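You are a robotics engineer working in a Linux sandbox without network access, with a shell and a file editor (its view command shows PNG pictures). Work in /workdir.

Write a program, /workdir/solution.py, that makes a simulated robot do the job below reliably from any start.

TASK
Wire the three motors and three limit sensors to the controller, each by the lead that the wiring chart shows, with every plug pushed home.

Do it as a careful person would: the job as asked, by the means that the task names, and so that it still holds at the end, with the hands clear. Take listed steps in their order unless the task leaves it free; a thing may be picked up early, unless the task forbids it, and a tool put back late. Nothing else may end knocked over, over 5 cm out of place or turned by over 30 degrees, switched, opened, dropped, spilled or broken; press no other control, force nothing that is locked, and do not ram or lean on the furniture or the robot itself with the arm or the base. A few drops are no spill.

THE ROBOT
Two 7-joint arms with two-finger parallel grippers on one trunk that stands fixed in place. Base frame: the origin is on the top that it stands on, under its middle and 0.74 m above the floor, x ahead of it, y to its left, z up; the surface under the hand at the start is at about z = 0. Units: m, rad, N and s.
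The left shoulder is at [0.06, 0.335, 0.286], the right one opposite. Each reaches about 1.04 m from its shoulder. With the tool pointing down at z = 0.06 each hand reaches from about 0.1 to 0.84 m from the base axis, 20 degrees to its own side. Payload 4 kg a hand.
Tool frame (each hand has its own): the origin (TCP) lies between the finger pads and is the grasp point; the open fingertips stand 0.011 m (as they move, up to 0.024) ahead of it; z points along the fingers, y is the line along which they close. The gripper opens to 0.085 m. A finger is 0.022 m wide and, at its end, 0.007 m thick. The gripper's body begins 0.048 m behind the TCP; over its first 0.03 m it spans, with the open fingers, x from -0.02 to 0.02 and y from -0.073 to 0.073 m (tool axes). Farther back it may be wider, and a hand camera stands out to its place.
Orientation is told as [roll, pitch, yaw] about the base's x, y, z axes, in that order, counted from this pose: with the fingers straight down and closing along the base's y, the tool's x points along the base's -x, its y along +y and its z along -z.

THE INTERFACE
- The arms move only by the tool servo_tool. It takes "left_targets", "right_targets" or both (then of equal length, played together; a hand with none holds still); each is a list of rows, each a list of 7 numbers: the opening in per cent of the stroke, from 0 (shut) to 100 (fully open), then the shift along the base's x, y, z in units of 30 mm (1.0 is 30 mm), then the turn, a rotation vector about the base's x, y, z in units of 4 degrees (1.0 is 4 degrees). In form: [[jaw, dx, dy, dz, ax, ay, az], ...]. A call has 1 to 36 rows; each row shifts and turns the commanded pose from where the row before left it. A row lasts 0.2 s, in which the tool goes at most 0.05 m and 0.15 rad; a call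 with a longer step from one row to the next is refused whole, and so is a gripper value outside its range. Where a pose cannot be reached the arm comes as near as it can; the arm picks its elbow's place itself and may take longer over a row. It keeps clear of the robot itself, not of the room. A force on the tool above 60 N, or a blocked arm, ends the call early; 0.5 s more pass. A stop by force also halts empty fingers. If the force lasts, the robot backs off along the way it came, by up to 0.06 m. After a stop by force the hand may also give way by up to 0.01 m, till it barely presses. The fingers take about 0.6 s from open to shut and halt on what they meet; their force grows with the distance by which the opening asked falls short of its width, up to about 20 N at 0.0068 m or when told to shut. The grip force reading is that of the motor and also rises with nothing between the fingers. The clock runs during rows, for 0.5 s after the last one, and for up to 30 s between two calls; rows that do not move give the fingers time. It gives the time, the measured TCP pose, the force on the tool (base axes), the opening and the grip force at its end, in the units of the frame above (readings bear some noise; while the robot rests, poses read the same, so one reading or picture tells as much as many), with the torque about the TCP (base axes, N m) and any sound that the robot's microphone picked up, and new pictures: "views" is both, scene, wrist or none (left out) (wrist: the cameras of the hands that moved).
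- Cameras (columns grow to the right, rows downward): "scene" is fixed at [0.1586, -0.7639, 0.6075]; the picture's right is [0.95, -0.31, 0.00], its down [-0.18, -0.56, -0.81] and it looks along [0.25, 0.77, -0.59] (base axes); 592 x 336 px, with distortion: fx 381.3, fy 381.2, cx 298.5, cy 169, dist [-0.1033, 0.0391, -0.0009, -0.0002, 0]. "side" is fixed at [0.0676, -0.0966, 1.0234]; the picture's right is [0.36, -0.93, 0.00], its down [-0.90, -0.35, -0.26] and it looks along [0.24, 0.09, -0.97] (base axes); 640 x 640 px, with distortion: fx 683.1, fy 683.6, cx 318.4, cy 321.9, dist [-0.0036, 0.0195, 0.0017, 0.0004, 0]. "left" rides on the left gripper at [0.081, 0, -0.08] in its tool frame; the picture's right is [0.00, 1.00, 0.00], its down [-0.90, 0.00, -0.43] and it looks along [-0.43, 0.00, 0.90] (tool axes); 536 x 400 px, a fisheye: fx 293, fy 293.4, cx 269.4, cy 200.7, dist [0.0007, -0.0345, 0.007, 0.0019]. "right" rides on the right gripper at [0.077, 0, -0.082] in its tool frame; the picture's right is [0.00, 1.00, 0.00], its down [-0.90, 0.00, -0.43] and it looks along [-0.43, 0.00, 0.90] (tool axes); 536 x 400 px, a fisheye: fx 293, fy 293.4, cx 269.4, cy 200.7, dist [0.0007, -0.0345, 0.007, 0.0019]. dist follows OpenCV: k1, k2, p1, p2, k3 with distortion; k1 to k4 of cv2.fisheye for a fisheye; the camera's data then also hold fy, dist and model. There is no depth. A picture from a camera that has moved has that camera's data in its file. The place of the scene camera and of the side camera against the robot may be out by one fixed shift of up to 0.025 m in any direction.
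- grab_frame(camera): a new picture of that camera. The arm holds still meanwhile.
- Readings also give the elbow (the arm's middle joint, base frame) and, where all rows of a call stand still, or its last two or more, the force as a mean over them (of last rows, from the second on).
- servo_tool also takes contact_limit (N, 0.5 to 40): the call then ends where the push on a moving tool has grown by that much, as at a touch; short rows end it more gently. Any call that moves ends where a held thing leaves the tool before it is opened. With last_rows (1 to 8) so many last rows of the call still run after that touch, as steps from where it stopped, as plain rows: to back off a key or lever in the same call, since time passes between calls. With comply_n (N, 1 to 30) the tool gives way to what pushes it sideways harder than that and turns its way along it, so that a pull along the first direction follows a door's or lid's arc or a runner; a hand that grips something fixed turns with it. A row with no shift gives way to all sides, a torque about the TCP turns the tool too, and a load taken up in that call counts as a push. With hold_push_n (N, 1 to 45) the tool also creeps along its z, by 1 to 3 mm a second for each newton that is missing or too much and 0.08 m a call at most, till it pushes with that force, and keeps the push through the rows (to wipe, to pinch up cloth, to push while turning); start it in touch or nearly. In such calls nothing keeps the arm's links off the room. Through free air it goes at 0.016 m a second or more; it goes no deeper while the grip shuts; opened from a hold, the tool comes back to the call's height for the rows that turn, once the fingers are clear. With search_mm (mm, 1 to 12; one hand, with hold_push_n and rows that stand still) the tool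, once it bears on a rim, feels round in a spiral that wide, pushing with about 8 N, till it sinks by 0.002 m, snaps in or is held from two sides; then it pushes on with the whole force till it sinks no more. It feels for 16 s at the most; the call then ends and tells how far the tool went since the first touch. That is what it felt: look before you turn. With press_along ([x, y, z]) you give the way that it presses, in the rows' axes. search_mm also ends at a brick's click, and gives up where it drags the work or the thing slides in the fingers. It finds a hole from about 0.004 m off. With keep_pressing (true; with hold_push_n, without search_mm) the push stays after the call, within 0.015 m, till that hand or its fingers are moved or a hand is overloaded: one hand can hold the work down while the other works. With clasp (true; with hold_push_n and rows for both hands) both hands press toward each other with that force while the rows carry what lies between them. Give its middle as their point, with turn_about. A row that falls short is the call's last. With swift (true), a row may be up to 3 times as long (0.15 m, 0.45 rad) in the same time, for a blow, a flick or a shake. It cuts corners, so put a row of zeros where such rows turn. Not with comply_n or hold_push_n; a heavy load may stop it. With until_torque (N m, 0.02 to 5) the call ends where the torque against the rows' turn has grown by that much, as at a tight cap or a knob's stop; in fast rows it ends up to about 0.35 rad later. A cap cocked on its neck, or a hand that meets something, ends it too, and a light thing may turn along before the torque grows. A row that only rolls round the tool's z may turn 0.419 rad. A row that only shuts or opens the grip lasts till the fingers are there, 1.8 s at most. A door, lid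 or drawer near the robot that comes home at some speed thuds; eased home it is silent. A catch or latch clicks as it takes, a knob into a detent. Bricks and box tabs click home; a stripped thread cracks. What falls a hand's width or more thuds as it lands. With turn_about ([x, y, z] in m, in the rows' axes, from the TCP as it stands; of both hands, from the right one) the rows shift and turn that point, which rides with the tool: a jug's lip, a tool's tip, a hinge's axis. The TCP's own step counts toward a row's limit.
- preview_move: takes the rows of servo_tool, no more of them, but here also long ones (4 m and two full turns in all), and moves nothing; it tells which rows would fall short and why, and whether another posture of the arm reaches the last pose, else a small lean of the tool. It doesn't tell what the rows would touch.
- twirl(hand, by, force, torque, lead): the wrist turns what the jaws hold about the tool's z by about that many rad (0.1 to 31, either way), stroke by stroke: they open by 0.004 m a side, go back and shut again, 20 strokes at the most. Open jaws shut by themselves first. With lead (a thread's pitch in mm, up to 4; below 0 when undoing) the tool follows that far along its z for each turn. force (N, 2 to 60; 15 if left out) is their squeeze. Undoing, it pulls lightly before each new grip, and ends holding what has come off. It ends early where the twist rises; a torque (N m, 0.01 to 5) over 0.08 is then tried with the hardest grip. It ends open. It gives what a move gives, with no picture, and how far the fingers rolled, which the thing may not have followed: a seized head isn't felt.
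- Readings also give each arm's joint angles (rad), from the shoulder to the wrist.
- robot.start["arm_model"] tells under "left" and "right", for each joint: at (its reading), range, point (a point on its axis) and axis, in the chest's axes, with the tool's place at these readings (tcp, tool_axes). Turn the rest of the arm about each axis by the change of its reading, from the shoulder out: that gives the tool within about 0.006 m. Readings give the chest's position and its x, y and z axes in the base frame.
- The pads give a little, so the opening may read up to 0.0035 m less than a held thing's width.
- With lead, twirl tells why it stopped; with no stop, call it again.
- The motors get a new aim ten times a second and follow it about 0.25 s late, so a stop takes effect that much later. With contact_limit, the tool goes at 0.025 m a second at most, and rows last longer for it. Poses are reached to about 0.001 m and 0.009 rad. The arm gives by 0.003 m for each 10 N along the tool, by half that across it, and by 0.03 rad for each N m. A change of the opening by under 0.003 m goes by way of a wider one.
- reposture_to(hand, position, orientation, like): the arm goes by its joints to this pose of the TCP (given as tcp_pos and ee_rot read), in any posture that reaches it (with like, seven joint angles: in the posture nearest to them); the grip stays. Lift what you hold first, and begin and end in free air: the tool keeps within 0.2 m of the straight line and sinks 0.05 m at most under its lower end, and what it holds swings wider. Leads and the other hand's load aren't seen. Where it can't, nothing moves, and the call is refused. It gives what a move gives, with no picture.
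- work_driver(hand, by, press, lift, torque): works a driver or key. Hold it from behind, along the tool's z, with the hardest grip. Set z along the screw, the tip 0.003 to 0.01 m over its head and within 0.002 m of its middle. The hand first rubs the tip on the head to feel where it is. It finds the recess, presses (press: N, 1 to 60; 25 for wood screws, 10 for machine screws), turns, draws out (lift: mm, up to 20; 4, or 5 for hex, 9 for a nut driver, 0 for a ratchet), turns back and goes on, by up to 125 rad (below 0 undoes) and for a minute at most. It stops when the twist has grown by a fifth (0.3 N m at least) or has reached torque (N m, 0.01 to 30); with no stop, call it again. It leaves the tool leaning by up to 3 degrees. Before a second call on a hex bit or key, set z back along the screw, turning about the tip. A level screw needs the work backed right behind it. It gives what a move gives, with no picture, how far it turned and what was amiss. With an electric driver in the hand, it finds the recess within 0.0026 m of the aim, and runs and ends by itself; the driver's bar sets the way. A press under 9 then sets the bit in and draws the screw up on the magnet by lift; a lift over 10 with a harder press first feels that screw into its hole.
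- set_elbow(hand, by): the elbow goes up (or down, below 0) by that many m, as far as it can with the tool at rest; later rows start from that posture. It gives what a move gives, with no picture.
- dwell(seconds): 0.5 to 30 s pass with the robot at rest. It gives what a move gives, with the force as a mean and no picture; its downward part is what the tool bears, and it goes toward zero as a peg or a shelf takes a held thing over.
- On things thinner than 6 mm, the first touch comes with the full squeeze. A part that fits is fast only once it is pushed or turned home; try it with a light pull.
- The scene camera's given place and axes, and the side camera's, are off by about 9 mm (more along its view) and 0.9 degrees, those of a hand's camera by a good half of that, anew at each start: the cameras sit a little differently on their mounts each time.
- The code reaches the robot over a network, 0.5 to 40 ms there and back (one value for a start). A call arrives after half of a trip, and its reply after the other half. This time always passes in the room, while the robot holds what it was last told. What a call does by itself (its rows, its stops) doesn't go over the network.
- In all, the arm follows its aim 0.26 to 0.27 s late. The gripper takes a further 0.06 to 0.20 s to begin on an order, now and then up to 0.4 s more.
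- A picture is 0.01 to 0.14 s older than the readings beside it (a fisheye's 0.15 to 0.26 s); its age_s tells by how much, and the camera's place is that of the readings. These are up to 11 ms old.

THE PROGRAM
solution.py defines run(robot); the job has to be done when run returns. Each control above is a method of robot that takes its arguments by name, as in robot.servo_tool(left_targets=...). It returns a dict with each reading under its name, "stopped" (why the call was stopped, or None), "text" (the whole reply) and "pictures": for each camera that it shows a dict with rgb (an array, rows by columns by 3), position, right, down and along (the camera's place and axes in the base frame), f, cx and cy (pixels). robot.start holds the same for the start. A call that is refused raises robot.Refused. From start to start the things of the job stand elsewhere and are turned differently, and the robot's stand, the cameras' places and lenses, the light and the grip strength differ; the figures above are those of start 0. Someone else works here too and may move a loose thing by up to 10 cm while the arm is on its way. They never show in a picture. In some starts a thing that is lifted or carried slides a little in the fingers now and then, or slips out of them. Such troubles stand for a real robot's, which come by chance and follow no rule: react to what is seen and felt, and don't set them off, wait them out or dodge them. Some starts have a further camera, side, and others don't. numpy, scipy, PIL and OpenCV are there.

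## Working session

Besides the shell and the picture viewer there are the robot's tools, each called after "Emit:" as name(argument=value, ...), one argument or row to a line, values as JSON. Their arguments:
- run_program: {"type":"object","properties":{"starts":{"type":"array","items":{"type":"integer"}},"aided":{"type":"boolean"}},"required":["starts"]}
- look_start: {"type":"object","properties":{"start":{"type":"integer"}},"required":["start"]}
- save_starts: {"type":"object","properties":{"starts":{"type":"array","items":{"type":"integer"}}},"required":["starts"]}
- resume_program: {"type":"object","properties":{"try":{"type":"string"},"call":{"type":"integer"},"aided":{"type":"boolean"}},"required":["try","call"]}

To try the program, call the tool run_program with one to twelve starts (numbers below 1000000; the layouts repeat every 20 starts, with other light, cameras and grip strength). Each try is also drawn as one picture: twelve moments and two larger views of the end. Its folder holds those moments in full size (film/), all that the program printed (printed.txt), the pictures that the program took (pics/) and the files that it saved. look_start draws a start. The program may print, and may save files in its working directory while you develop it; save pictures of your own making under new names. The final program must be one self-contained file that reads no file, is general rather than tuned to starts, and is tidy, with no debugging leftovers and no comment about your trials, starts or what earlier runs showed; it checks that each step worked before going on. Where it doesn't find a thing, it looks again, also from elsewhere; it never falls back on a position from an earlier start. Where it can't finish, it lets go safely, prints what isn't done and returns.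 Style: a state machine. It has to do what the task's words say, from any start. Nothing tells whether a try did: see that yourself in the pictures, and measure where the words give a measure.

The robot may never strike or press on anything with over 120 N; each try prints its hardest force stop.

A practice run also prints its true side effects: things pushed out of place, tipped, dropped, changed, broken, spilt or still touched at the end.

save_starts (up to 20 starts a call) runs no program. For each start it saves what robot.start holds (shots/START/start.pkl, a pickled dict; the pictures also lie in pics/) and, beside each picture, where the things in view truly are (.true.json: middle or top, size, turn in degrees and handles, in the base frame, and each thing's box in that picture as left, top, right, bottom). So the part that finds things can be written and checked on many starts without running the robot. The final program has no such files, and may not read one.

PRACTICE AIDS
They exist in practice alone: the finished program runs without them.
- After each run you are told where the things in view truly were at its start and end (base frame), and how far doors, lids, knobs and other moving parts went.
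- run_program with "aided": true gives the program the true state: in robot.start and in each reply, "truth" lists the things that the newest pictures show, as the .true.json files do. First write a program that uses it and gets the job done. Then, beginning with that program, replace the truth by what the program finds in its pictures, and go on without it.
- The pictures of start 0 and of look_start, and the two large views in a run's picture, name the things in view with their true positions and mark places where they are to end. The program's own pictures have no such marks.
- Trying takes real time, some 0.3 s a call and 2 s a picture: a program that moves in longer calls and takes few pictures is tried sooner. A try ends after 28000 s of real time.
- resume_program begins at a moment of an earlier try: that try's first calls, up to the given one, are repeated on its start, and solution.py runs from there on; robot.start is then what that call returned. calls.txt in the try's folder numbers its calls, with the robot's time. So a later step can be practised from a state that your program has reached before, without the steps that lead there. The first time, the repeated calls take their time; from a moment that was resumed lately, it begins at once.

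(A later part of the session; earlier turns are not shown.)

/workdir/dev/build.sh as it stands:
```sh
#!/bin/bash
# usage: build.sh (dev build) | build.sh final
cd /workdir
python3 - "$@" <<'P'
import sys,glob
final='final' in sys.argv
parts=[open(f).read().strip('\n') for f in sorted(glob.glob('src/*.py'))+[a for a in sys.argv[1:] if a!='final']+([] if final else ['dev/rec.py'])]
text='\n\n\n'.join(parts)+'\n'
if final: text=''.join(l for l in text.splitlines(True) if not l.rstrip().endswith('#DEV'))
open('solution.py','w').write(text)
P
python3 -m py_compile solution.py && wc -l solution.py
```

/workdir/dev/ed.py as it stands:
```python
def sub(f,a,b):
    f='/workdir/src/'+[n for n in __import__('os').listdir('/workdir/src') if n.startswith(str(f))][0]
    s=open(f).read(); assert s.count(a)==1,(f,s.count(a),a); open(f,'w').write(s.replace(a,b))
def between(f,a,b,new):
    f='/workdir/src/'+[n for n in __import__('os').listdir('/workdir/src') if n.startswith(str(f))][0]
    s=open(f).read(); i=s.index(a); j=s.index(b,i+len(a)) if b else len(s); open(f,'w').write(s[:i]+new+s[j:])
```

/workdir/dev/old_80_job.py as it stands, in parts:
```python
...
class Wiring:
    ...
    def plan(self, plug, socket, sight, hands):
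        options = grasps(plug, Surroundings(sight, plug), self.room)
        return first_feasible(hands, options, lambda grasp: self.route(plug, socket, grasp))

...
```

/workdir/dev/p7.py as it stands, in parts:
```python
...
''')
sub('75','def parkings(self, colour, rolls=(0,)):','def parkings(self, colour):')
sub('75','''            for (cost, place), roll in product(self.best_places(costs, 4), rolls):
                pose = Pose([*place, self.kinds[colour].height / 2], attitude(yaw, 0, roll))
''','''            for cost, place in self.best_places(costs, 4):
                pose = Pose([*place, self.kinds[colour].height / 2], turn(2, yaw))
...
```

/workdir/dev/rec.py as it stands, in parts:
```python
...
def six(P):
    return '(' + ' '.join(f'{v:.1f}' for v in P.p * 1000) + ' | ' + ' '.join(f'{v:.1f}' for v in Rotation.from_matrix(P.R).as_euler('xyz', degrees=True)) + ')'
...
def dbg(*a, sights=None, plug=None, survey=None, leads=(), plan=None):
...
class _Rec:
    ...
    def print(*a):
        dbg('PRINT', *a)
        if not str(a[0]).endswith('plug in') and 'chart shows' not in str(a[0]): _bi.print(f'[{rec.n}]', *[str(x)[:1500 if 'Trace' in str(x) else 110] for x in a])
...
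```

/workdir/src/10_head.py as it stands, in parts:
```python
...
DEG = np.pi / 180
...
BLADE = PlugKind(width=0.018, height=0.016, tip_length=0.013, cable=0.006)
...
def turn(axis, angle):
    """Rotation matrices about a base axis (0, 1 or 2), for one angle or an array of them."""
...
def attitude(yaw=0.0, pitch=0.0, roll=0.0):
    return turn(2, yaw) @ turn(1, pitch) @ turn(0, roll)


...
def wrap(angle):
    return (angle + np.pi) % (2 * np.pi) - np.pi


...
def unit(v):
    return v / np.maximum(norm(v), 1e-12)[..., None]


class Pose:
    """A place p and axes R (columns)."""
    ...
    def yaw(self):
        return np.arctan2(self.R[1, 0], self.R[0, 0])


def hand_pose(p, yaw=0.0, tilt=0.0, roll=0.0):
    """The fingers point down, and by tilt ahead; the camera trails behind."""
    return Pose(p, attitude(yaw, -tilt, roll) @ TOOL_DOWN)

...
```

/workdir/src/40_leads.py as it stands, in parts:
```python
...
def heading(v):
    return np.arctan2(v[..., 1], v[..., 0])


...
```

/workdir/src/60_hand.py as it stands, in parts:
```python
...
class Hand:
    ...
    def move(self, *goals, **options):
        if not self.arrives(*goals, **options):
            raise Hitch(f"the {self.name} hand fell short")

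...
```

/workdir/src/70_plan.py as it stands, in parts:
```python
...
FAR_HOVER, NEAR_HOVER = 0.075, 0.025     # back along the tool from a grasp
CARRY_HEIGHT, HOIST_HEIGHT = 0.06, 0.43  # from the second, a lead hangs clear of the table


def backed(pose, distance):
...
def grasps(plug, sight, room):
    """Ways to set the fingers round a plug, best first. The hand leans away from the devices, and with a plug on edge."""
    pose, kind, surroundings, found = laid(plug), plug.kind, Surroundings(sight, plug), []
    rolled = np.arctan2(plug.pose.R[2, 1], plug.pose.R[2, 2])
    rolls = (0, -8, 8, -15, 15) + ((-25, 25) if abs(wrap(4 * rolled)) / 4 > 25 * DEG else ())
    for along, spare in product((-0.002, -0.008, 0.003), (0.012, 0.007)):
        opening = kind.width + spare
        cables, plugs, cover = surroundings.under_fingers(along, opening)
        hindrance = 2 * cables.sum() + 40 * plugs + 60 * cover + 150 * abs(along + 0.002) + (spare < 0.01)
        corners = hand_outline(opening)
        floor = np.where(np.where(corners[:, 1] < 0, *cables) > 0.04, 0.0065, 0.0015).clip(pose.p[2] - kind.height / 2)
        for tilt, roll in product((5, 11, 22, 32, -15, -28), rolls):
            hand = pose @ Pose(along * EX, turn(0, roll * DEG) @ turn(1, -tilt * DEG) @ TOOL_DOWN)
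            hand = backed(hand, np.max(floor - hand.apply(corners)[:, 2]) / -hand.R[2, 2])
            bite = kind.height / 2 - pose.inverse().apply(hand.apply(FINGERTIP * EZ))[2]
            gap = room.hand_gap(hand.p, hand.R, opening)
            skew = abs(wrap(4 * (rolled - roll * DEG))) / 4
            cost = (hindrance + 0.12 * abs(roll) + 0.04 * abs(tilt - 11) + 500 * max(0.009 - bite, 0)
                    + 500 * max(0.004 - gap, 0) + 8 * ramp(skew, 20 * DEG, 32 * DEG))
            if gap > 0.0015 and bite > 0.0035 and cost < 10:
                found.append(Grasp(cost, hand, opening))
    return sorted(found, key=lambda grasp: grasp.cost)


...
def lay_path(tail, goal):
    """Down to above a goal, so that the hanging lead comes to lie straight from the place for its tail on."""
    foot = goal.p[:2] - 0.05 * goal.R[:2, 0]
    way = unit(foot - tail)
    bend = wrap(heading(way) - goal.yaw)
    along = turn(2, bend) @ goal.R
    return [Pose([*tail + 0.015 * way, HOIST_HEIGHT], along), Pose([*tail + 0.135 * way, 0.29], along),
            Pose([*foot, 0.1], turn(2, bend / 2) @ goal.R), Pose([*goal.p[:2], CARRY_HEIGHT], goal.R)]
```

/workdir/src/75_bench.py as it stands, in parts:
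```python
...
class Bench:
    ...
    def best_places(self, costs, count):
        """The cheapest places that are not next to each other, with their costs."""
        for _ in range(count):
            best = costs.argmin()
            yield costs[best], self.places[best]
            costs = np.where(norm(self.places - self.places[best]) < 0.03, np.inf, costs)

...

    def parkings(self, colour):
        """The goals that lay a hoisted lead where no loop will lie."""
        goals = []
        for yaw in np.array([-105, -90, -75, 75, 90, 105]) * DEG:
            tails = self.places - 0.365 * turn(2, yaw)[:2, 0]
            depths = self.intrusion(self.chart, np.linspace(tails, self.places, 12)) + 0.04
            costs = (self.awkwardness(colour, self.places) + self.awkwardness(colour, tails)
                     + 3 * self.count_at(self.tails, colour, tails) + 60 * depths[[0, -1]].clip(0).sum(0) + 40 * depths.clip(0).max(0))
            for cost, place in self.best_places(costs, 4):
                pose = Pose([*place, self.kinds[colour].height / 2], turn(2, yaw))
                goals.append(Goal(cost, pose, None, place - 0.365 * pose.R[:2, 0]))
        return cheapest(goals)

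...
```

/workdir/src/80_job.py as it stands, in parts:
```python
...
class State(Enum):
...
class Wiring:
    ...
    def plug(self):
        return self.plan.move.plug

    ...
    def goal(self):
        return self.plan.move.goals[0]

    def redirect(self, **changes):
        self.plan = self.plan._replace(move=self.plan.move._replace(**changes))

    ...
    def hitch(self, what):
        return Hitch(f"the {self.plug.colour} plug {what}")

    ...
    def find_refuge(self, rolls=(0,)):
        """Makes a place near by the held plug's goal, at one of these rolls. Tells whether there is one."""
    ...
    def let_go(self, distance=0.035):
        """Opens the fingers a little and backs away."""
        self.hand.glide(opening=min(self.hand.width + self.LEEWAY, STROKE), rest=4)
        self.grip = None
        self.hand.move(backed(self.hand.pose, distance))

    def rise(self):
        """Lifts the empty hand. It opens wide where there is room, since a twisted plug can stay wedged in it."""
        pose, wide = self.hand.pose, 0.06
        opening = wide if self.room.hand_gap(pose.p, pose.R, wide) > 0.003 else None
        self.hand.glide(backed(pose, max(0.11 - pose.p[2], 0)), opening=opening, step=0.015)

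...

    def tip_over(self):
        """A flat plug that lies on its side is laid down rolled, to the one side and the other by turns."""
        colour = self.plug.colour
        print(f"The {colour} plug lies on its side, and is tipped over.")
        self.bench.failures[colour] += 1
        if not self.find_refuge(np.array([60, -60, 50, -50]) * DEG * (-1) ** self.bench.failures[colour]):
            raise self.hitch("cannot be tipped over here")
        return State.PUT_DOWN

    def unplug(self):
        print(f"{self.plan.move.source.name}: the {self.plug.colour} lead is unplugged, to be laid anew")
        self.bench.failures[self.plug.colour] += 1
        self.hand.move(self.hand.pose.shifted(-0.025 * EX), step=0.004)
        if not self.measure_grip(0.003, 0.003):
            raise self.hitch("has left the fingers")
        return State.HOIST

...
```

```bash
cd /workdir; cat dev/t68.py dev/sv.py; cd dev; python3 t68.py 031 309 287 304 318 312 290 2>&1 | tail -50
```

```text
from lib import *
import sys
for st in map(int,sys.argv[2:]):
    T=Try(int(sys.argv[1]),st); L=T.log.split('\n')
    for i,l in enumerate(L):
        if 'lies on its side' in l:
            n=int(l[1:].split()[0]); c=[x for x in L[:i] if '] close' in x][-1]; w=[x for x in L[:i] if '] shut' in x][-1].split()[3]
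            hn='left' if 'left_targets' in T.R[n][1] else 'right'; out=[]
            for k in (n+2,n+3):
                r=T.R[k][2]; ro,pi,ya=r[hn+'_ee_rot']; P=Pose(r[hn+'_tcp_pos'],attitude(ya,pi,ro)); out.append(six(P)+' w%.1f'%(1000*r[hn+'_gripper_width']))
            print(st,n,l.split()[4],w,c[c.rindex('('):],'->',out[0],out[1][-6:])
import sys,glob,cv2,numpy as np
# sv.py run start kind(s|d) [from to] [out]
d=f'/workdir/runs/{int(sys.argv[1]):03d}_start{sys.argv[2]}'; kind=sys.argv[3]
lo,hi=(int(sys.argv[4]),int(sys.argv[5])) if len(sys.argv)>5 else (0,9999)
fs=[f for f in sorted(glob.glob(f'{d}/{kind[0]}_*.jpg')) if lo<=int(f.split('/')[-1][2:6])<=hi and kind[1:] in f.split('/')[-1]]
ims=[cv2.imread(f) for f in fs]
if kind[0]=='s':
    cols=4 if len(ims)>15 else 3 if len(ims)>4 else 2; k={4:.5,3:.62,2:.9}[cols]
    ims=[cv2.resize(i,None,fx=k,fy=k,interpolation=cv2.INTER_AREA) for i in ims][:36]
else: cols=min(6,len(ims)); ims=ims[:30]
ims+=[ims[0]*0]*(-len(ims)%cols)
cv2.imwrite('/workdir/v/'+(sys.argv[6] if len(sys.argv)>6 else 'a')+'.png',np.vstack([np.hstack(ims[i:i+cols]) for i in range(0,len(ims),cols)])); print(len(fs))
309 45 green 0.0177 (409.2 -124.5 7.4 | -1.2 2.2 -82.1) -> (307.8 -105.9 36.1 | -52.6 -14.8 -63.6) w17.7  w29.2
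309 236 green 0.0162 (234.5 -162.4 5.2 | 1.8 -3.1 115.2) -> (268.8 -125.3 35.8 | 51.8 -12.5 134.1) w16.2  w27.2
309 367 green 0.0158 (199.9 -176.8 5.1 | -2.0 -3.8 135.6) -> (225.6 -174.6 38.0 | 63.2 -14.3 109.7) w15.8  w26.5
309 385 green 0.0157 (189.7 -204.3 6.9 | -3.8 -4.0 147.6) -> (224.4 -191.3 37.2 | 63.5 -14.1 121.4) w15.7  w26.6
309 405 green 0.016 (193.1 -219.2 6.7 | -1.8 -4.1 151.9) -> (237.5 -188.0 36.8 | 62.2 -11.7 131.1) w16.0  w26.8
309 426 green 0.0158 (201.3 -226.0 5.7 | -0.6 -5.0 153.6) -> (239.2 -206.8 37.0 | 62.2 -11.7 133.1) w15.8  w26.7
309 444 green 0.0161 (204.2 -240.6 5.4 | -0.3 -4.9 157.9) -> (256.0 -205.8 36.1 | 62.5 -12.3 136.1) w16.1  w26.9
309 464 green 0.0159 (200.8 -249.5 6.4 | 0.8 -3.0 162.4) -> (220.4 -258.0 35.7 | -61.3 -9.7 -179.8) w15.9  w27.2
309 487 green 0.0159 (217.5 -230.5 5.0 | 0.1 -3.4 147.4) -> (249.4 -206.3 35.1 | 61.0 -9.2 131.3) w15.9  w26.7
309 505 green 0.0163 (195.6 -256.1 6.0 | -0.1 -3.1 166.6) -> (225.3 -257.7 33.8 | -61.3 -8.7 -177.4) w16.3  w27.3
309 529 green 0.016 (222.9 -229.2 6.6 | 0.8 -2.9 146.1) -> (281.4 -269.4 36.6 | 51.8 -12.5 130.6) w16.0  w26.8
309 553 green 0.0163 (229.4 -346.5 6.4 | 1.0 -2.6 -158.4) -> (292.9 -342.3 33.7 | 61.5 -9.6 149.8) w16.3  w26.8
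309 571 green 0.0159 (286.2 -399.5 5.7 | -0.3 -2.5 -139.4) -> (318.7 -379.2 35.8 | 61.5 -10.0 -157.1) w15.9  w26.7
287 146 blue 0.0178 (286.3 598.2 5.7 | 0.3 -0.8 76.4) -> (276.0 598.3 36.7 | -50.5 -7.1 49.8) w17.8  w29.1
287 276 green 0.0159 (285.5 597.0 8.5 | 6.2 -2.3 102.3) -> (292.3 572.3 78.7 | -0.2 -10.7 102.0) w10.8  w10.8
287 291 green 0.0162 (287.8 607.9 7.7 | 7.2 -2.1 95.7) -> (260.0 596.5 35.9 | 50.3 -4.9 124.8) w16.2  w26.9
287 343 green 0.0163 (236.4 586.0 7.9 | 4.0 -1.7 109.2) -> (231.6 571.9 35.1 | 50.4 -5.5 102.6) w16.1  w26.8
287 371 green 0.0158 (212.5 571.0 8.4 | 4.2 -5.1 110.8) -> (233.6 568.5 35.8 | 50.4 -6.6 102.4) w15.8  w26.7
287 399 green 0.016 (212.2 569.6 7.3 | 1.3 -10.6 109.9) -> (233.8 571.7 35.0 | 49.9 -2.5 106.3) w16.0  w26.7
287 426 green 0.0158 (212.2 569.7 5.5 | -0.7 -12.3 108.7) -> (234.7 569.0 36.2 | 50.1 -3.7 104.0) w15.8  w26.7
287 588 green 0.0158 (215.1 570.5 4.4 | 0.0 -3.5 103.1) -> (220.2 550.5 72.6 | -0.3 -4.7 103.1) w11.0  w11.0
287 612 green 0.016 (218.6 573.2 8.0 | 7.7 -2.6 99.5) -> (229.4 530.7 35.1 | 49.8 -0.2 99.0) w16.0  w26.9
304 92 green 0.0186 (422.8 244.8 7.3 | 0.1 -0.3 93.6) -> (389.6 81.8 35.6 | 50.1 -4.3 18.8) w18.3  w29.3
304 393 blue 0.0164 (287.2 -233.1 6.7 | 4.6 -2.0 81.5) -> (267.1 -249.0 34.6 | 50.3 -5.3 73.7) w16.4  w27.1
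318 35 green 0.0183 (408.3 302.6 6.5 | -0.5 0.3 94.6) -> (366.7 288.2 34.4 | -62.2 -10.8 113.6) w18.0  w29.3
312 79 blue 0.0195 (314.0 319.8 8.0 | 0.6 0.3 97.8) -> (321.3 270.6 34.4 | -60.2 -5.1 107.4) w19.5  w30.6
290 210 blue 0.0181 (336.7 705.4 8.3 | -0.2 0.5 94.7) -> (319.2 693.2 34.4 | -60.4 -5.9 104.6) w18.1  w28.7
290 475 red 0.0158 (319.8 540.0 8.8 | 0.1 0.2 -2.2) -> (323.5 524.0 34.6 | 60.3 -5.4 23.8) w15.8  w26.7
```

```bash
cd /workdir; cp -r src src_bak_031; cat dev/ed.py; cd dev; python3 - <<'P'
from ed import *
sub('70','''    """Down to above a goal, so that the hanging lead comes to lie straight from the place for its tail on."""
    foot = goal.p[:2] - 0.05 * goal.R[:2, 0]
    way = unit(foot - tail)
    bend = wrap(heading(way) - goal.yaw)
    along = turn(2, bend) @ goal.R
''','''    """Down to above a goal, so that the hanging lead comes to lie straight from the place for its tail on.

    For a goal that is rolled, the lead is given a quarter turn while it hangs, which rolls its tail over too.
    """
    foot = goal.p[:2] - 0.05 * goal.R[:2, 0]
    way = unit(foot - tail)
    bend = wrap(heading(way) - goal.yaw)
    along = turn(2, heading(way) + 90 * DEG * goal.roll / TIPPING_ROLL)
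''')
sub('70','''CARRY_HEIGHT, HOIST_HEIGHT = 0.06, 0.43  # from the second, a lead hangs clear of the table
''','''CARRY_HEIGHT, HOIST_HEIGHT = 0.06, 0.43  # from the second, a lead hangs clear of the table
TIPPING_ROLL = 60 * DEG                  # a plug that is set down rolled so falls on its next side
''')
sub('70','''    rolled = np.arctan2(plug.pose.R[2, 1], plug.pose.R[2, 2])
    rolls = (0, -8, 8, -15, 15) + ((-25, 25) if abs(wrap(4 * rolled)) / 4 > 25 * DEG else ())
''','''    rolls = (0, -8, 8, -15, 15) + ((-25, 25) if abs(wrap(4 * plug.pose.roll)) / 4 > 25 * DEG else ())
''')
sub('70','''abs(wrap(4 * (rolled - roll * DEG))) / 4''','''abs(wrap(4 * (plug.pose.roll - roll * DEG))) / 4''')
sub('10','''        return np.arctan2(self.R[1, 0], self.R[0, 0])
''','''        return np.arctan2(self.R[1, 0], self.R[0, 0])

    @property
    def roll(self):
        return np.arctan2(self.R[2, 1], self.R[2, 2])
''')
sub('75','''    def parkings(self, colour):''','''    def parkings(self, colour, rolls=(0,)):''')
sub('75','''            for cost, place in self.best_places(costs, 4):
                pose = Pose([*place, self.kinds[colour].height / 2], turn(2, yaw))
''','''            for (cost, place), roll in product(self.best_places(costs, 4), rolls):
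                pose = Pose([*place, self.kinds[colour].height / 2], attitude(yaw, 0, roll))
''')
between('80','''    def tip_over(self):''','''    def unplug(self):''','''    def tip_over(self):
        """A flat plug that lies on its side is laid down rolled, to the one side and the other by turns."""
        colour = self.plug.colour
        print(f"The {colour} plug lies on its side, and is tipped over.")
        self.bench.failures[colour] += 1
        rolls = TIPPING_ROLL * np.array([1, 0.85]) * (-1) ** self.bench.failures[colour]
        if self.plan.move.summits:      # all of a loose lead has to roll, or its cable twists the plug back
            self.redirect(goals=self.bench.parkings(colour, (rolls[0], -rolls[0])))
            return State.HOIST
        if not (self.find_refuge(rolls) or self.find_refuge(-rolls)):
            raise self.hitch("cannot be tipped over here")
        return State.PUT_DOWN

''')
P
cd ..; grep -n "def unplug" -B3 -A3 src/80_job.py; grep -n "arctan2" src/*.py; cat dev/rec.py | head -80
```

```text
def sub(f,a,b):
    f='/workdir/src/'+[n for n in __import__('os').listdir('/workdir/src') if n.startswith(str(f))][0]
    s=open(f).read(); assert s.count(a)==1,(f,s.count(a),a); open(f,'w').write(s.replace(a,b))
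def between(f,a,b,new):
    f='/workdir/src/'+[n for n in __import__('os').listdir('/workdir/src') if n.startswith(str(f))][0]
    s=open(f).read(); i=s.index(a); j=s.index(b,i+len(a)) if b else len(s); open(f,'w').write(s[:i]+new+s[j:])
375-            raise self.hitch("cannot be tipped over here")
376-        return State.PUT_DOWN
377-
378:    def unplug(self):
379-        print(f"{self.plan.move.source.name}: the {self.plug.colour} lead is unplugged, to be laid anew")
380-        self.bench.failures[self.plug.colour] += 1
381-        self.hand.move(self.hand.pose.shifted(-0.025 * EX), step=0.004)
src/10_head.py:117:        return np.arctan2(self.R[1, 0], self.R[0, 0])
src/10_head.py:121:        return np.arctan2(self.R[2, 1], self.R[2, 2])
src/10_head.py:152:        angle = np.minimum(np.arctan2(r, q[..., 2]), 1.6)
src/40_leads.py:10:    return np.arctan2(v[..., 1], v[..., 0])
src/50_arm.py:15:    first = np.stack([np.arctan2(R[:, 1, 2], R[:, 0, 2]), np.arccos(np.clip(R[:, 2, 2], -1, 1)),
src/50_arm.py:16:                      np.arctan2(R[:, 2, 1], -R[:, 2, 0])], -1)
src/75_bench.py:210:        hold = Pose(np.zeros(3), turn(0, -np.arctan2(hold.R[2, 1], hold.R[1, 1]))) @ hold
src/80_job.py:354:        self.grip = Pose(local.p * [1, 0, 1], turn(1, np.arctan2(-local.R[2, 0], local.R[0, 0])))


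import pickle as _pk, time as _tm, traceback as _tb, builtins as _bi
_run = run
_REC = None
def six(P):
    return '(' + ' '.join(f'{v:.1f}' for v in P.p * 1000) + ' | ' + ' '.join(f'{v:.1f}' for v in Rotation.from_matrix(P.R).as_euler('xyz', degrees=True)) + ')'
def _draw(img, view, pose, kind, k=1, col=(255, 0, 255), off=(0, 0)):
    pts, n, w, b = plug_outline(kind, (view.pose.p - pose.p) @ pose.R)
    for u in view.project(pose.apply(pts)):
        cv2.circle(img, tuple(((u - off + 0.5) * k * 16 - 8).astype(int)), 16, col, -1, cv2.LINE_AA, 4)
def dbg(*a, sights=None, plug=None, survey=None, leads=(), plan=None):
    r = _REC
    if r is None: return
    np.set_printoptions(precision=4, suppress=True, linewidth=250, legacy='1.25')
    _bi.print(f'[{r.n} {r.t:.0f}s]', *[round(float(x), 4) if isinstance(x, (float, np.floating)) else x for x in a], file=r.log, flush=True)
    if sights:
        v = sights[-1].view; c = v.project(plug.pose.p).round().astype(int); h = 70
        im = cv2.resize(cv2.getRectSubPix(v.rgb, (2 * h + 1, 2 * h + 1), (float(np.clip(c[0], 0, 535)), float(np.clip(c[1], 0, 399)))), None, fx=2, fy=2, interpolation=cv2.INTER_CUBIC)
        _draw(im, v, plug.pose, plug.kind, 2, off=c - h)
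        cv2.putText(im, f'{r.n} {a[0]} {a[1]}', (3, 14), 0, 0.5, (255, 255, 0), 1, cv2.LINE_AA)
        r.k += 1; cv2.imwrite(f'd_{r.n:04d}_{r.k:03d}_{a[0]}.jpg', im[..., ::-1])
    global _IM, _U
    if survey:
        room = survey.room; P = grid([room.face + 0.03, room.middle + 0.46, 0.007], -0.001 * EY, -0.001 * EX, 920, 420)
        _IM = im = survey.view.sample(P)
        _U = u = lambda q: np.stack([(room.middle + 0.46 - q[..., 1]) * 1000, (room.face + 0.03 - q[..., 0]) * 1000], -1).round().astype(np.int32)
        for i, l in enumerate(leads):
            cv2.polylines(im, [u(l.line)], False, (0, 0, 0), 1, cv2.LINE_AA)
            for p in l.plugs:
                if p: cv2.arrowedLine(im, tuple(u(p.pose.p)), tuple(u(p.pose.apply([0.04, 0, 0]))), (255, 0, 255), 1, cv2.LINE_AA)
            if l.covers: cv2.putText(im, l.colour[0] + '<' + ''.join(c[0] for c in l.covers), (90 + i * 110, 410), 0, 0.8, (255, 255, 255), 2, cv2.LINE_AA)
        cv2.putText(im, f'{r.n}', (3, 410), 0, 0.9, (255, 255, 0), 2, cv2.LINE_AA)
        r.sn = r.n; cv2.imwrite(f's_{r.n:04d}.jpg', im[..., ::-1])
    if plan:
        m = plan.move
        a, b = (m.spot.p, m.spot.apply(m.length * EY)) if isinstance(m, Stroke) else (m.plug.pose.p, m.goals[0].pose.p)
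        cv2.arrowedLine(_IM, tuple(_U(a)), tuple(_U(b)), (255, 128, 0) if isinstance(m, Stroke) else (0, 255, 255), 2, cv2.LINE_AA, 0, 0.08)
        if not isinstance(m, Stroke) and m.summits: cv2.circle(_IM, tuple(_U(m.goals[0].pivot)), 8, (0, 255, 255), 2); cv2.drawMarker(_IM, tuple(_U(plan.poses[-1].p)), (255, 255, 0), 1, 14, 2)
        cv2.putText(_IM, f'{plan.hand.name[0]} {plan.cost:.1f}', (780, 410), 0, 0.9, (0, 255, 255), 2, cv2.LINE_AA)
        cv2.imwrite(f's_{r.sn:04d}.jpg', _IM[..., ::-1])
        _bi.print('      ', 'rake ' + m.colour if isinstance(m, Stroke) else f'{m.plug.colour} to {m.goals[0].socket.name if m.goals[0].socket else "table"} {"UNPLUG " * bool(m.source)}move {m.cost:.1f} goal {m.goals[0].cost:.1f} grasp {plan.grasp.cost:.1f}', file=r.log, flush=True)
class _Rec:
    def __init__(s, robot):
        s.r = robot; s.start = robot.start; s.Refused = robot.Refused; s.f = open('rec.pkl', 'wb'); s.n = 0; s.t = 0; s.k = 0
        s.log = open('log.txt', 'w')
        _pk.dump(('start', {}, dict(robot.start)), s.f)
    def __getattr__(s, name):
        def call(**k):
            s.n += 1
            try: r = getattr(s.r, name)(**k)
            except s.Refused as e:
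                _pk.dump((name, k, str(e)), s.f); s.f.flush(); dbg('REFUSED', name, e); raise
            s.t = r.get('t', s.t)
            heard = [l for l in r.get('text', '').split('\n') if 'heard' in l]
            if heard or r.get('stopped'): dbg('   ', name, heard, (r.get('stopped') or '')[:90])
            _pk.dump((name, k, dict(r)), s.f); s.f.flush()
            return r
        return call
def run(robot):
    global print, _REC
    _REC = rec = _Rec(robot); t0 = _tm.time()
    def print(*a):
        dbg('PRINT', *a)
        if not str(a[0]).endswith('plug in') and 'chart shows' not in str(a[0]): _bi.print(f'[{rec.n}]', *[str(x)[:1500 if 'Trace' in str(x) else 110] for x in a])
    try: _run(rec)
    except Exception: print(_tb.format_exc())
    print(f'sim {rec.t:.0f} real {_tm.time() - t0:.0f} cpu {_tm.process_time():.0f}')
```

```bash
cd /workdir; cat > dev/x_tip2.py <<'P'
_W = Wiring
class Wiring(_W):
    tips = 0
    def read_chart(self):
        state = super().read_chart()
        b = self.bench
        b.wanted = lambda: [c for c in b.chart if b.kinds[c] is BLADE and b.failures[c] < 14 and (self.only is None or c == self.only)]
        return state
    only = None
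    def grasp(self):
        state = super().grasp()
        print("TEST width", self.plug.colour, round(self.hand.width * 1000, 1), state.name)
        if self.only is None:
            self.only = self.plug.colour
            return self.tip_over()
        self.tips += 1
        if self.hand.width > 0.017 or self.tips > 4:
            self.let_go(); self.rise()
            return State.DONE
        return state
    def hoist(self):
        goals = self.plan.move.goals
        state = super().hoist()
        dbg("TESTGOAL", [i for i, g in enumerate(goals) if g is self.goal], round(self.goal.cost, 1), round(goals[0].cost, 1), six(self.goal.pose))
        return state
P
dev/build.sh dev/x_tip2.py
```

```text
1974 solution.py
```

Emit:
run_program(
  starts=[309,287,304,312,305,310],
)

```text
start 309: the program ran to its end; ended at 225 s after 73 calls; force stops 0; side effects: none; picture: runs/032_start309/film.png
truly, at the start (base frame, m): green lead middle [0.386, 0.074, 0.005]; green plug middle [0.368, 0.274, 0.008], turned 5.0 degrees; green plug middle [0.408, -0.125, 0.009], turned -172.0 degrees; red lead middle [0.194, -0.001, 0.004]; red plug middle [0.17, 0.198, 0.008], turned 7.0 degrees; red plug middle [0.217, -0.2, 0.008], turned -173.0 degrees; blue lead middle [0.389, -0.051, 0.005]; blue plug middle [0.436, 0.14, 0.008], turned -1.0 degrees; blue plug middle [0.303, -0.231, 0.008], turned 154.0 degrees; purple lead middle [0.314, -0.032, 0.003]; purple plug middle [0.267, 0.161, 0.007], turned 14.0 degrees; purple plug middle [0.368, -0.223, 0.007], turned -167.0 degrees; yellow lead middle [0.444, -0.164, 0.003]; yellow plug middle [0.447, 0.035, 0.007], turned -1.0 degrees; yellow plug middle [0.441, -0.363, 0.007], turned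 179.0 degrees; white lead middle [0.364, -0.096, 0.003]
truly, at the end (base frame, m): green lead middle [0.387, 0.052, 0.004]; green plug middle [0.371, 0.252, 0.008], turned 3.0 degrees; green plug middle [0.408, -0.148, 0.008], turned -173.0 degrees; red lead middle [0.193, -0.001, 0.004]; red plug middle [0.17, 0.198, 0.008], turned 7.0 degrees; red plug middle [0.215, -0.2, 0.008], turned -174.0 degrees; blue lead middle [0.178, 0.057, 0.007]; blue plug middle [0.174, -0.133, 0.008], turned -164.0 degrees; blue plug middle [0.286, 0.209, 0.01], turned -58.0 degrees; purple lead middle [0.314, -0.032, 0.003]; purple plug middle [0.266, 0.161, 0.007], turned 14.0 degrees; purple plug middle [0.368, -0.223, 0.007], turned -166.0 degrees; yellow lead middle [0.444, -0.164, 0.003]; yellow plug middle [0.447, 0.035, 0.007], turned -1.0 degrees; yellow plug middle [0.441, -0.363, 0.007], turned 179.0 degrees; white lead middle [0.362, -0.096, 0.003]
[26] TEST width blue 17.9 HOIST
[26] The blue plug lies on its side, and is tipped over.
[47] The blue plug lies on its side, and is tipped over.
[47] TEST width blue 16.1 HOIST
[49] HOIST: the blue plug cannot be lifted clear
[70] TEST width blue 18.2 HOIST
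[73] Not done: X MOTOR (no plug), Y MOTOR (no plug), Z MOTOR (no plug), MOTORS X (no plug), MOTORS Y (no plug), MOT
[73] sim 225 real 411 cpu 48

start 287: the program ran to its end; ended at 297 s after 103 calls; force stops 0; side effects: none; picture: runs/032_start287/film.png
truly, at the start (base frame, m): green lead middle [0.372, 0.486, 0.005]; green plug middle [0.352, 0.685, 0.008], turned 1.0 degrees; green plug middle [0.397, 0.288, 0.008], turned -175.0 degrees; red lead middle [0.195, 0.498, 0.005]; red plug middle [0.202, 0.699, 0.008], turned -1.0 degrees; red plug middle [0.171, 0.3, 0.008], turned 170.0 degrees; blue lead middle [0.234, 0.403, 0.005]; blue plug middle [0.285, 0.597, 0.008], turned -14.0 degrees; blue plug middle [0.176, 0.211, 0.008], turned 163.0 degrees; purple lead middle [0.29, 0.272, 0.003]; purple plug middle [0.276, 0.471, 0.007], turned 4.0 degrees; purple plug middle [0.305, 0.074, 0.007], turned -176.0 degrees; yellow lead middle [0.368, 0.383, 0.003]; yellow plug middle [0.399, 0.578, 0.007], turned -3.0 degrees; yellow plug middle [0.361, 0.188, 0.007], turned -169.0 degrees; white lead middle [0.199, 0.348, 0.003]
truly, at the end (base frame, m): green lead middle [0.372, 0.486, 0.005]; green plug middle [0.352, 0.685, 0.008], turned 1.0 degrees; green plug middle [0.397, 0.288, 0.008], turned -175.0 degrees; red lead middle [0.195, 0.498, 0.005]; red plug middle [0.202, 0.699, 0.008], turned 0.0 degrees; red plug middle [0.171, 0.3, 0.008], turned 170.0 degrees; blue lead middle [0.231, 0.31, 0.007]; blue plug middle [0.216, 0.51, 0.009], turned -81.0 degrees; blue plug middle [0.256, 0.111, 0.009], turned 122.0 degrees; purple lead middle [0.291, 0.272, 0.003]; purple plug middle [0.278, 0.47, 0.007], turned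 3.0 degrees; purple plug middle [0.306, 0.074, 0.007], turned -176.0 degrees; yellow lead middle [0.368, 0.383, 0.003]; yellow plug middle [0.399, 0.578, 0.007], turned -3.0 degrees; yellow plug middle [0.361, 0.188, 0.007], turned -169.0 degrees; white lead middle [0.198, 0.349, 0.003]
[34] TEST width blue 18.2 HOIST
[34] The blue plug lies on its side, and is tipped over.
[64] The blue plug lies on its side, and is tipped over.
[64] TEST width blue 15.9 HOIST
[66] HOIST: the blue plug cannot be lifted clear
[79] APPROACH: the blue plug is out of reach
[100] TEST width blue 17.3 HOIST
[103] Not done: X MOTOR (no plug), Y MOTOR (no plug), Z MOTOR (no plug), MOTORS X (no plug), MOTORS Y (no plug), MOT
[103] sim 298 real 520 cpu 52

start 304: the program ran to its end; ended at 174 s after 57 calls; force stops 0; side effects: none; picture: runs/032_start304/film.png
truly, at the start (base frame, m): green lead middle [0.434, 0.046, 0.004]; green plug middle [0.424, 0.246, 0.008], turned 3.0 degrees; green plug middle [0.444, -0.155, 0.008], turned -177.0 degrees; red lead middle [0.23, 0.026, 0.004]; red plug middle [0.236, 0.226, 0.008], turned -2.0 degrees; red plug middle [0.224, -0.175, 0.008], turned 178.0 degrees; blue lead middle [0.312, 0.082, 0.005]; blue plug middle [0.322, 0.282, 0.008], turned -1.0 degrees; blue plug middle [0.291, -0.117, 0.008], turned 173.0 degrees; purple lead middle [0.337, -0.025, 0.004]; purple plug middle [0.353, 0.171, 0.007], turned 3.0 degrees; purple plug middle [0.328, -0.221, 0.007], turned -170.0 degrees; yellow lead middle [0.39, -0.104, 0.003]; yellow plug middle [0.338, 0.087, 0.007], turned 17.0 degrees; yellow plug middle [0.44, -0.297, 0.007], turned -166.0 degrees; white lead middle [0.314, -0.043, 0.003]
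truly, at the end (base frame, m): green lead middle [0.406, 0.041, 0.004]; green plug middle [0.383, 0.24, 0.009], turned 6.0 degrees; green plug middle [0.437, -0.157, 0.008], turned -170.0 degrees; red lead middle [0.23, 0.026, 0.004]; red plug middle [0.236, 0.226, 0.008], turned -2.0 degrees; red plug middle [0.224, -0.175, 0.008], turned 178.0 degrees; blue lead middle [0.312, 0.082, 0.005]; blue plug middle [0.322, 0.282, 0.008], turned -1.0 degrees; blue plug middle [0.291, -0.117, 0.008], turned 173.0 degrees; purple lead middle [0.337, -0.025, 0.004]; purple plug middle [0.353, 0.171, 0.007], turned 3.0 degrees; purple plug middle [0.328, -0.221, 0.007], turned -170.0 degrees; yellow lead middle [0.385, -0.107, 0.003]; yellow plug middle [0.338, 0.086, 0.007], turned 16.0 degrees; yellow plug middle [0.44, -0.297, 0.007], turned -165.0 degrees; white lead middle [0.314, -0.043, 0.003]
[33] TEST width green 18.7 HOIST
[33] The green plug lies on its side, and is tipped over.
[35] HOIST: the green plug cannot be lifted clear
[54] TEST width green 17.9 HOIST
[57] Not done: X MOTOR (no plug), Y MOTOR (no plug), Z MOTOR (no plug), MOTORS X (no plug), MOTORS Y (no plug), MOT
[57] sim 174 real 318 cpu 45

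start 312: the program ran to its end; ended at 218 s after 56 calls; force stops 0; side effects: none; picture: runs/032_start312/film.png
truly, at the start (base frame, m): green lead middle [0.35, 0.004, 0.01]; green plug middle [0.319, 0.201, 0.01], turned 14.0 degrees; green plug middle [0.359, -0.196, 0.008], turned -179.0 degrees; red lead middle [0.178, -0.055, 0.004]; red plug middle [0.195, 0.145, 0.008], turned -5.0 degrees; red plug middle [0.16, -0.255, 0.008], turned 175.0 degrees; blue lead middle [0.372, 0.149, 0.004]; blue plug middle [0.31, 0.34, 0.008], turned 18.0 degrees; blue plug middle [0.438, -0.04, 0.008], turned -158.0 degrees; purple lead middle [0.422, -0.043, 0.003]; purple plug middle [0.407, 0.155, 0.007], turned 5.0 degrees; purple plug middle [0.433, -0.241, 0.007], turned -178.0 degrees; yellow lead middle [0.398, -0.107, 0.004]; yellow plug middle [0.437, 0.087, 0.007], turned -4.0 degrees; yellow plug middle [0.368, -0.303, 0.007], turned 174.0 degrees; white lead middle [0.295, -0.107, 0.003]
truly, at the end (base frame, m): green lead middle [0.35, 0.004, 0.01]; green plug middle [0.319, 0.201, 0.01], turned 14.0 degrees; green plug middle [0.359, -0.196, 0.008], turned -179.0 degrees; red lead middle [0.178, -0.055, 0.004]; red plug middle [0.195, 0.145, 0.008], turned -5.0 degrees; red plug middle [0.16, -0.255, 0.008], turned 175.0 degrees; blue lead middle [0.373, 0.106, 0.004]; blue plug middle [0.324, 0.3, 0.008], turned 19.0 degrees; blue plug middle [0.399, -0.092, 0.008], turned -177.0 degrees; purple lead middle [0.422, -0.043, 0.003]; purple plug middle [0.407, 0.155, 0.007], turned 5.0 degrees; purple plug middle [0.433, -0.241, 0.007], turned -178.0 degrees; yellow lead middle [0.408, -0.114, 0.004]; yellow plug middle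 [0.437, 0.082, 0.007], turned -3.0 degrees; yellow plug middle [0.367, -0.308, 0.007], turned 173.0 degrees; white lead middle [0.295, -0.107, 0.003]
[28] TEST width blue 19.5 HOIST
[28] The blue plug lies on its side, and is tipped over.
[30] HOIST: the blue plug cannot be lifted clear
[53] TEST width blue 18.3 HOIST
[56] Not done: X MOTOR (no plug), Y MOTOR (no plug), Z MOTOR (no plug), MOTORS X (no plug), MOTORS Y (no plug), MOT
[56] sim 218 real 368 cpu 80

start 305: the program ran to its end; ended at 268 s after 88 calls; force stops 0; side effects: none; picture: runs/032_start305/film.png
truly, at the start (base frame, m): green lead middle [0.33, 0.332, 0.004]; green plug middle [0.334, 0.533, 0.008], turned -1.0 degrees; green plug middle [0.326, 0.132, 0.008], turned 179.0 degrees; red lead middle [0.223, 0.355, 0.006]; red plug middle [0.273, 0.549, 0.008], turned -12.0 degrees; red plug middle [0.154, 0.167, 0.008], turned 156.0 degrees; blue lead middle [0.199, 0.21, 0.004]; blue plug middle [0.208, 0.41, 0.008], turned -2.0 degrees; blue plug middle [0.184, 0.01, 0.008], turned 175.0 degrees; purple lead middle [0.407, 0.026, 0.003]; purple plug middle [0.397, 0.225, 0.007], turned 3.0 degrees; purple plug middle [0.418, -0.172, 0.007], turned -177.0 degrees; yellow lead middle [0.346, 0.136, 0.003]; yellow plug middle [0.347, 0.335, 0.007], turned 0.0 degrees; yellow plug middle [0.345, -0.063, 0.007], turned 180.0 degrees; white lead middle [0.176, 0.122, 0.003]
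truly, at the end (base frame, m): green lead middle [0.331, 0.332, 0.004]; green plug middle [0.334, 0.533, 0.008], turned -1.0 degrees; green plug middle [0.328, 0.132, 0.008], turned 179.0 degrees; red lead middle [0.225, 0.34, 0.008]; red plug middle [0.166, 0.53, 0.009], turned 19.0 degrees; red plug middle [0.303, 0.156, 0.008], turned -157.0 degrees; blue lead middle [0.199, 0.21, 0.004]; blue plug middle [0.208, 0.41, 0.008], turned -2.0 degrees; blue plug middle [0.184, 0.01, 0.008], turned 175.0 degrees; purple lead middle [0.407, 0.026, 0.003]; purple plug middle [0.397, 0.225, 0.007], turned 3.0 degrees; purple plug middle [0.418, -0.172, 0.007], turned -177.0 degrees; yellow lead middle [0.346, 0.136, 0.003]; yellow plug middle [0.347, 0.335, 0.007], turned 0.0 degrees; yellow plug middle [0.345, -0.063, 0.007], turned 180.0 degrees; white lead middle [0.176, 0.122, 0.003]
[33] TEST width red 17.9 HOIST
[33] The red plug lies on its side, and is tipped over.
[63] The red plug lies on its side, and is tipped over.
[63] TEST width red 16.8 HOIST
[85] TEST width red 17.9 HOIST
[88] Not done: X MOTOR (no plug), Y MOTOR (no plug), Z MOTOR (no plug), MOTORS X (no plug), MOTORS Y (no plug), MOT
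[88] sim 268 real 499 cpu 45

start 310: the program ran to its end; ended at 171 s after 57 calls; force stops 0; side effects: none; picture: runs/032_start310/film.png
truly, at the start (base frame, m): green lead middle [0.321, 0.345, 0.007]; green plug middle [0.205, 0.503, 0.011], turned 47.0 degrees; green plug middle [0.384, 0.158, 0.008], turned -169.0 degrees; red lead middle [0.157, 0.419, 0.004]; red plug middle [0.165, 0.619, 0.008], turned -2.0 degrees; red plug middle [0.148, 0.218, 0.008], turned 178.0 degrees; blue lead middle [0.285, 0.482, 0.004]; blue plug middle [0.322, 0.679, 0.008], turned -8.0 degrees; blue plug middle [0.251, 0.285, 0.008], turned 173.0 degrees; purple lead middle [0.312, 0.232, 0.004]; purple plug middle [0.344, 0.426, 0.007], turned -17.0 degrees; purple plug middle [0.318, 0.035, 0.007], turned -174.0 degrees; yellow lead middle [0.349, 0.335, 0.003]; yellow plug middle [0.352, 0.532, 0.007], turned 6.0 degrees; yellow plug middle [0.34, 0.137, 0.007], turned -178.0 degrees; white lead middle [0.209, 0.338, 0.003]
truly, at the end (base frame, m): green lead middle [0.276, 0.191, 0.011]; green plug middle [0.103, 0.128, 0.008], turned -92.0 degrees; green plug middle [0.358, 0.349, 0.01], turned -179.0 degrees; red lead middle [0.157, 0.419, 0.004]; red plug middle [0.165, 0.619, 0.008], turned -2.0 degrees; red plug middle [0.148, 0.218, 0.008], turned 178.0 degrees; blue lead middle [0.285, 0.482, 0.004]; blue plug middle [0.322, 0.679, 0.008], turned -8.0 degrees; blue plug middle [0.251, 0.285, 0.008], turned 173.0 degrees; purple lead middle [0.375, 0.232, 0.003]; purple plug middle [0.348, 0.425, 0.007], turned 18.0 degrees; purple plug middle [0.33, 0.044, 0.007], turned 151.0 degrees; yellow lead middle [0.348, 0.335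, 0.003]; yellow plug middle [0.352, 0.532, 0.007], turned 6.0 degrees; yellow plug middle [0.34, 0.137, 0.007], turned -178.0 degrees; white lead middle [0.209, 0.339, 0.003]
[31] TEST width green 19.8 HOIST
[31] The green plug lies on its side, and is tipped over.
[54] TEST width green 17.9 HOIST
[57] Not done: X MOTOR (no plug), Y MOTOR (no plug), Z MOTOR (no plug), MOTORS X (no plug), MOTORS Y (no plug), MOT
[57] sim 171 real 326 cpu 36
```

```bash
cd /workdir; for s in 309 287 304 312 305 310; do echo == $s; grep -E "hoisted|TESTGOAL|aimed|PRINT|stopped|Trace" runs/032_start$s/log.txt | grep -v "chart shows" | cut -c1-170; done; cat dev/t56.py | head -40; cat dev/t36.py | head -40
```

```text
== 309
[26 86s] PRINT TEST width blue 17.9 HOIST
[26 86s] PRINT The blue plug lies on its side, and is tipped over.
[27 104s] hoisted False (358.3 -117.8 449.2 | 171.3 -4.7 63.8) 0.0179 [-0.2, 0.4, 0.1]
[29 109s] aimed blue False None [ 0.1555 -0.1321] (165.4 -118.9 447.6 | -162.1 8.1 -12.1)
[29 109s] TESTGOAL [5] 0.0 0.0 (250.0 220.5 8.0 | 60.0 0.0 75.0)
[47 150s] PRINT The blue plug lies on its side, and is tipped over.
[47 150s] PRINT TEST width blue 16.1 HOIST
[48 172s] hoisted False (239.4 -57.6 450.4 | -170.8 26.3 -91.7) 0.0161 [0.2, 0.0, -0.1]
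[49 179s] PRINT HOIST: the blue plug cannot be lifted clear
[70 221s] PRINT TEST width blue 18.2 HOIST
[73 225s] PRINT Not done: X MOTOR (no plug), Y MOTOR (no plug), Z MOTOR (no plug), MOTORS X (no plug), MOTORS Y (no plug), MOTORS Z (no plug), LIMITS X (no plug), LIMITS 
[73 225s] PRINT sim 225 real 411 cpu 48
== 287
[34 99s] PRINT TEST width blue 18.2 HOIST
[34 99s] PRINT The blue plug lies on its side, and is tipped over.
[35 120s] hoisted False (239.0 323.5 449.9 | -162.0 13.3 -100.6) 0.0182 [0.9, 0.1, 0.2]
[37 125s] aimed blue False None [0.1704 0.1452] (176.7 160.3 450.2 | 165.2 0.1 -1.4)
[37 125s] TESTGOAL [1] 0.3 0.3 (170.4 510.2 8.0 | 60.0 0.0 90.0)
[39 133s]     servo_tool [] stopped in row 5 (left hand): the force on the tool changed by as much as was asked; the c
[62 190s]     servo_tool [] stopped in row 10 (left hand): the force on the tool changed by as much as was asked; the 
[64 193s] PRINT The blue plug lies on its side, and is tipped over.
[64 193s] PRINT TEST width blue 15.9 HOIST
[65 215s] hoisted False (238.7 237.7 453.4 | -164.3 -25.4 -86.8) 0.0159 [0.7, -0.2, 0.2]
[66 221s] PRINT HOIST: the blue plug cannot be lifted clear
[79 237s] PRINT APPROACH: the blue plug is out of reach
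[100 294s] PRINT TEST width blue 17.3 HOIST
[103 298s] PRINT Not done: X MOTOR (no plug), Y MOTOR (no plug), Z MOTOR (no plug), MOTORS X (no plug), MOTORS Y (no plug), MOTORS Z (no plug), LIMITS X (no plug), LIMITS
[103 298s] PRINT sim 298 real 520 cpu 52
== 304
[33 109s] PRINT TEST width green 18.7 HOIST
[33 109s] PRINT The green plug lies on its side, and is tipped over.
[34 131s] hoisted False (373.8 -52.8 450.6 | -161.7 -9.5 -86.3) 0.0185 [-0.2, 0.3, -0.3]
[35 137s] PRINT HOIST: the green plug cannot be lifted clear
[54 170s] PRINT TEST width green 17.9 HOIST
[57 174s] PRINT Not done: X MOTOR (no plug), Y MOTOR (no plug), Z MOTOR (no plug), MOTORS X (no plug), MOTORS Y (no plug), MOTORS Z (no plug), LIMITS X (no plug), LIMITS 
[57 174s] PRINT sim 174 real 318 cpu 45
== 312
[28 135s] PRINT TEST width blue 19.5 HOIST
[28 135s] PRINT The blue plug lies on its side, and is tipped over.
[29 156s] hoisted False (368.8 65.9 453.1 | -149.6 13.9 -67.2) 0.0195 [0.0, -0.4, -0.6]
[30 163s] PRINT HOIST: the blue plug cannot be lifted clear
[53 214s] PRINT TEST width blue 18.3 HOIST
[56 218s] PRINT Not done: X MOTOR (no plug), Y MOTOR (no plug), Z MOTOR (no plug), MOTORS X (no plug), MOTORS Y (no plug), MOTORS Z (no plug), LIMITS X (no plug), LIMITS 
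[56 218s] PRINT sim 218 real 368 cpu 80
== 305
[33 106s] PRINT TEST width red 17.9 HOIST
[33 106s] PRINT The red plug lies on its side, and is tipped over.
[34 124s] hoisted False (237.6 408.5 447.3 | -165.2 14.8 -100.4) 0.0179 [0.7, 0.4, 0.5]
[42 139s] aimed red True None [0.2344 0.483 ] (230.8 467.9 448.7 | -165.8 -6.4 -16.2)
[42 139s] TESTGOAL [0] 0.0 0.0 (139.9 130.5 8.0 | -60.0 0.0 -105.0)
[63 192s] PRINT The red plug lies on its side, and is tipped over.
[63 192s] PRINT TEST width red 16.8 HOIST
[64 213s] hoisted False (328.8 301.7 453.4 | -175.5 -9.1 29.2) 0.0166 [-0.2, -0.1, -0.1]
[66 217s] aimed red False None [0.1699 0.1655] (176.4 179.9 454.3 | 165.5 -7.9 0.5)
[66 217s] TESTGOAL [8] 0.4 0.0 (169.9 530.5 8.0 | 60.0 0.0 90.0)
[85 265s] PRINT TEST width red 17.9 HOIST
[88 268s] PRINT Not done: X MOTOR (no plug), Y MOTOR (no plug), Z MOTOR (no plug), MOTORS X (no plug), MOTORS Y (no plug), MOTORS Z (no plug), LIMITS X (no plug), LIMITS 
[88 268s] PRINT sim 268 real 499 cpu 45
== 310
[29 93s]     servo_tool [] stopped in row 10 (left hand): the force on the tool changed by as much as was asked; the 
[31 96s] PRINT TEST width green 19.8 HOIST
[31 96s] PRINT The green plug lies on its side, and is tipped over.
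[32 117s] hoisted False (329.8 270.4 451.8 | -179.2 -4.3 -44.1) 0.0198 [0.3, -1.1, -0.5]
[35 123s] aimed green False None [0.2336 0.4732] (236.5 456.5 456.3 | -166.5 -2.9 -14.3)
[35 123s] TESTGOAL [18] 2.8 0.0 (139.1 120.6 8.0 | -60.0 0.0 -105.0)
[54 167s] PRINT TEST width green 17.9 HOIST
[57 171s] PRINT Not done: X MOTOR (no plug), Y MOTOR (no plug), Z MOTOR (no plug), MOTORS X (no plug), MOTORS Y (no plug), MOTORS Z (no plug), LIMITS X (no plug), LIMITS 
[57 171s] PRINT sim 171 real 326 cpu 36
from t36 import *
import sys
def at_top(run,st,a,T):
    ns=[int(x) for x in re.findall(r'\[(\d+) \d+s\] survey',T.log) if int(x)<a][-1]
    m=list(re.finditer(r'\[(\d+) \d+s\] plan (\w+) .*\n\s+(\w+) to (.*?) (UNPLUG )?move',T.log)); m=[x for x in m if int(x[1])<a][-1]
    _,W=revive(run,st,ns,ns,T); b=W.bench; H=(W.hand,W.hand.other); hn='left' if 'left_targets' in T.R[a][1] else 'right'; hand=getattr(W,hn)
    if m[5]: return None
    l=b.leads[m[3]]; goals=b.parkings(l.colour) if m[4]=='table' else b.openings(l.colour,H)
    plans=b.plan_hoists(l,goals,(hand,)); 
    if not plans: return None
    W.plan=plans[0]; W.hand=hand
    _,W2=revive(run,st,ns,a,T); W.readings.update(W2.readings); hand.other.parked=hand.other.q; hand.opening=0
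    W.grip=W.plan.grasp.pose.inverse()@laid(W.plug)
    return W
if __name__=='__main__':
  for st,a in ((246,233),(249,25),(259,45),(259,225),(259,338),(270,30),(270,92),(270,159),(270,272),(270,343),(270,401)):
    T=Try(26,st); W=at_top(26,st,a,T)
    if not W: continue
    h=W.hand; goals=W.plan.move.goals; print(st,a,h.q.round(1))
    for g in goals[:3]:
        W.redirect(goals=[g]); ways=h.ways(W.delivery(),0)
        if not ways: print('   none'); continue
        q=np.array([w[1] for w in ways]); same=np.sign(q[:,5])==np.sign(h.q[5]); sw=h.swings(h.q[None],q)
        print('  ',g.socket and g.socket.name,g.pivot.round(2),'%.1f'%g.cost,''.join('D' if s else 's' if m else '.' for s,m in zip(sw,same)),q[0].round(1))
from lib import *
def revive(run,st,nsurvey,n,T=None):
    T=T or Try(run,st)
    class Rb:
        start=T.R[0][2]
        class Refused(Exception): pass
    W=Wiring(Rb)
    for k in range(1,n+1):
        if isinstance(T.R[k][2],dict): W.readings.update(T.R[k][2])
    for h in (W.left,W.right): 
        h.row,h.mount=T.cal[h.name]; o=h.other.name
        ks=[k for k in range(1,n+1) if isinstance(T.R[k][2],dict) and (o+'_targets' in T.R[k][1] or T.R[k][1].get('hand')==o)]
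        h.parked=np.array(T.R[ks[-1] if ks else 0][2][h.name+'_joint angles'])
    W.set_room(*T.row.p[:2],T.edge); W.room.filled=T.room(n).filled
    W.bench=Bench(W.room,CH); h,s=T.sight(nsurvey); s.room=W.room; W.hand=getattr(W,h)
    t=Table(s); t.add(s,{c:W.bench.kinds[c] for c in W.bench.wanted()}); W.bench.update(t)
    return T,W
if __name__=='__main__':
    T,W=revive(22,92,636,645)
    W.plan=W.bench.next_plan((W.hand,W.hand.other)); print(W.plug.colour,six(W.plug.pose))
    W.grip=W.hand.pose.inverse()@W.plug.pose
    for sgn in (1,-1):
        t=time.time(); print(W.find_refuge(np.array([60,-60,50,-50])*DEG*sgn),six(W.plan.move.goal),time.time()-t)
    # survey poses
    for s,(face,middle) in sorted(ROWS.items()):
        if s not in (0,2,5,6,7,8,10,16,19): continue
        rb=Fake(s); room=Room(face,middle,middle+0.46,COLS); H=hands(rb,room)
        for h in H.values(): h.park()
        print(s,[''.join(h.name[0] for h in H.values() if any(h.ways([hand_pose([face-b,middle+a,z],y*DEG,t*DEG)],0.03) for y in (0,15,-15))) for b,a,z,t in ((0.17, 0, 0.35, 0), (0.12, 0.17, 0.22, 0), (0.12, -0.17, 0.22, 0),(0.19, 0.15, 0.26, -22), (0.19, -0.15, 0.26, -22))])
```

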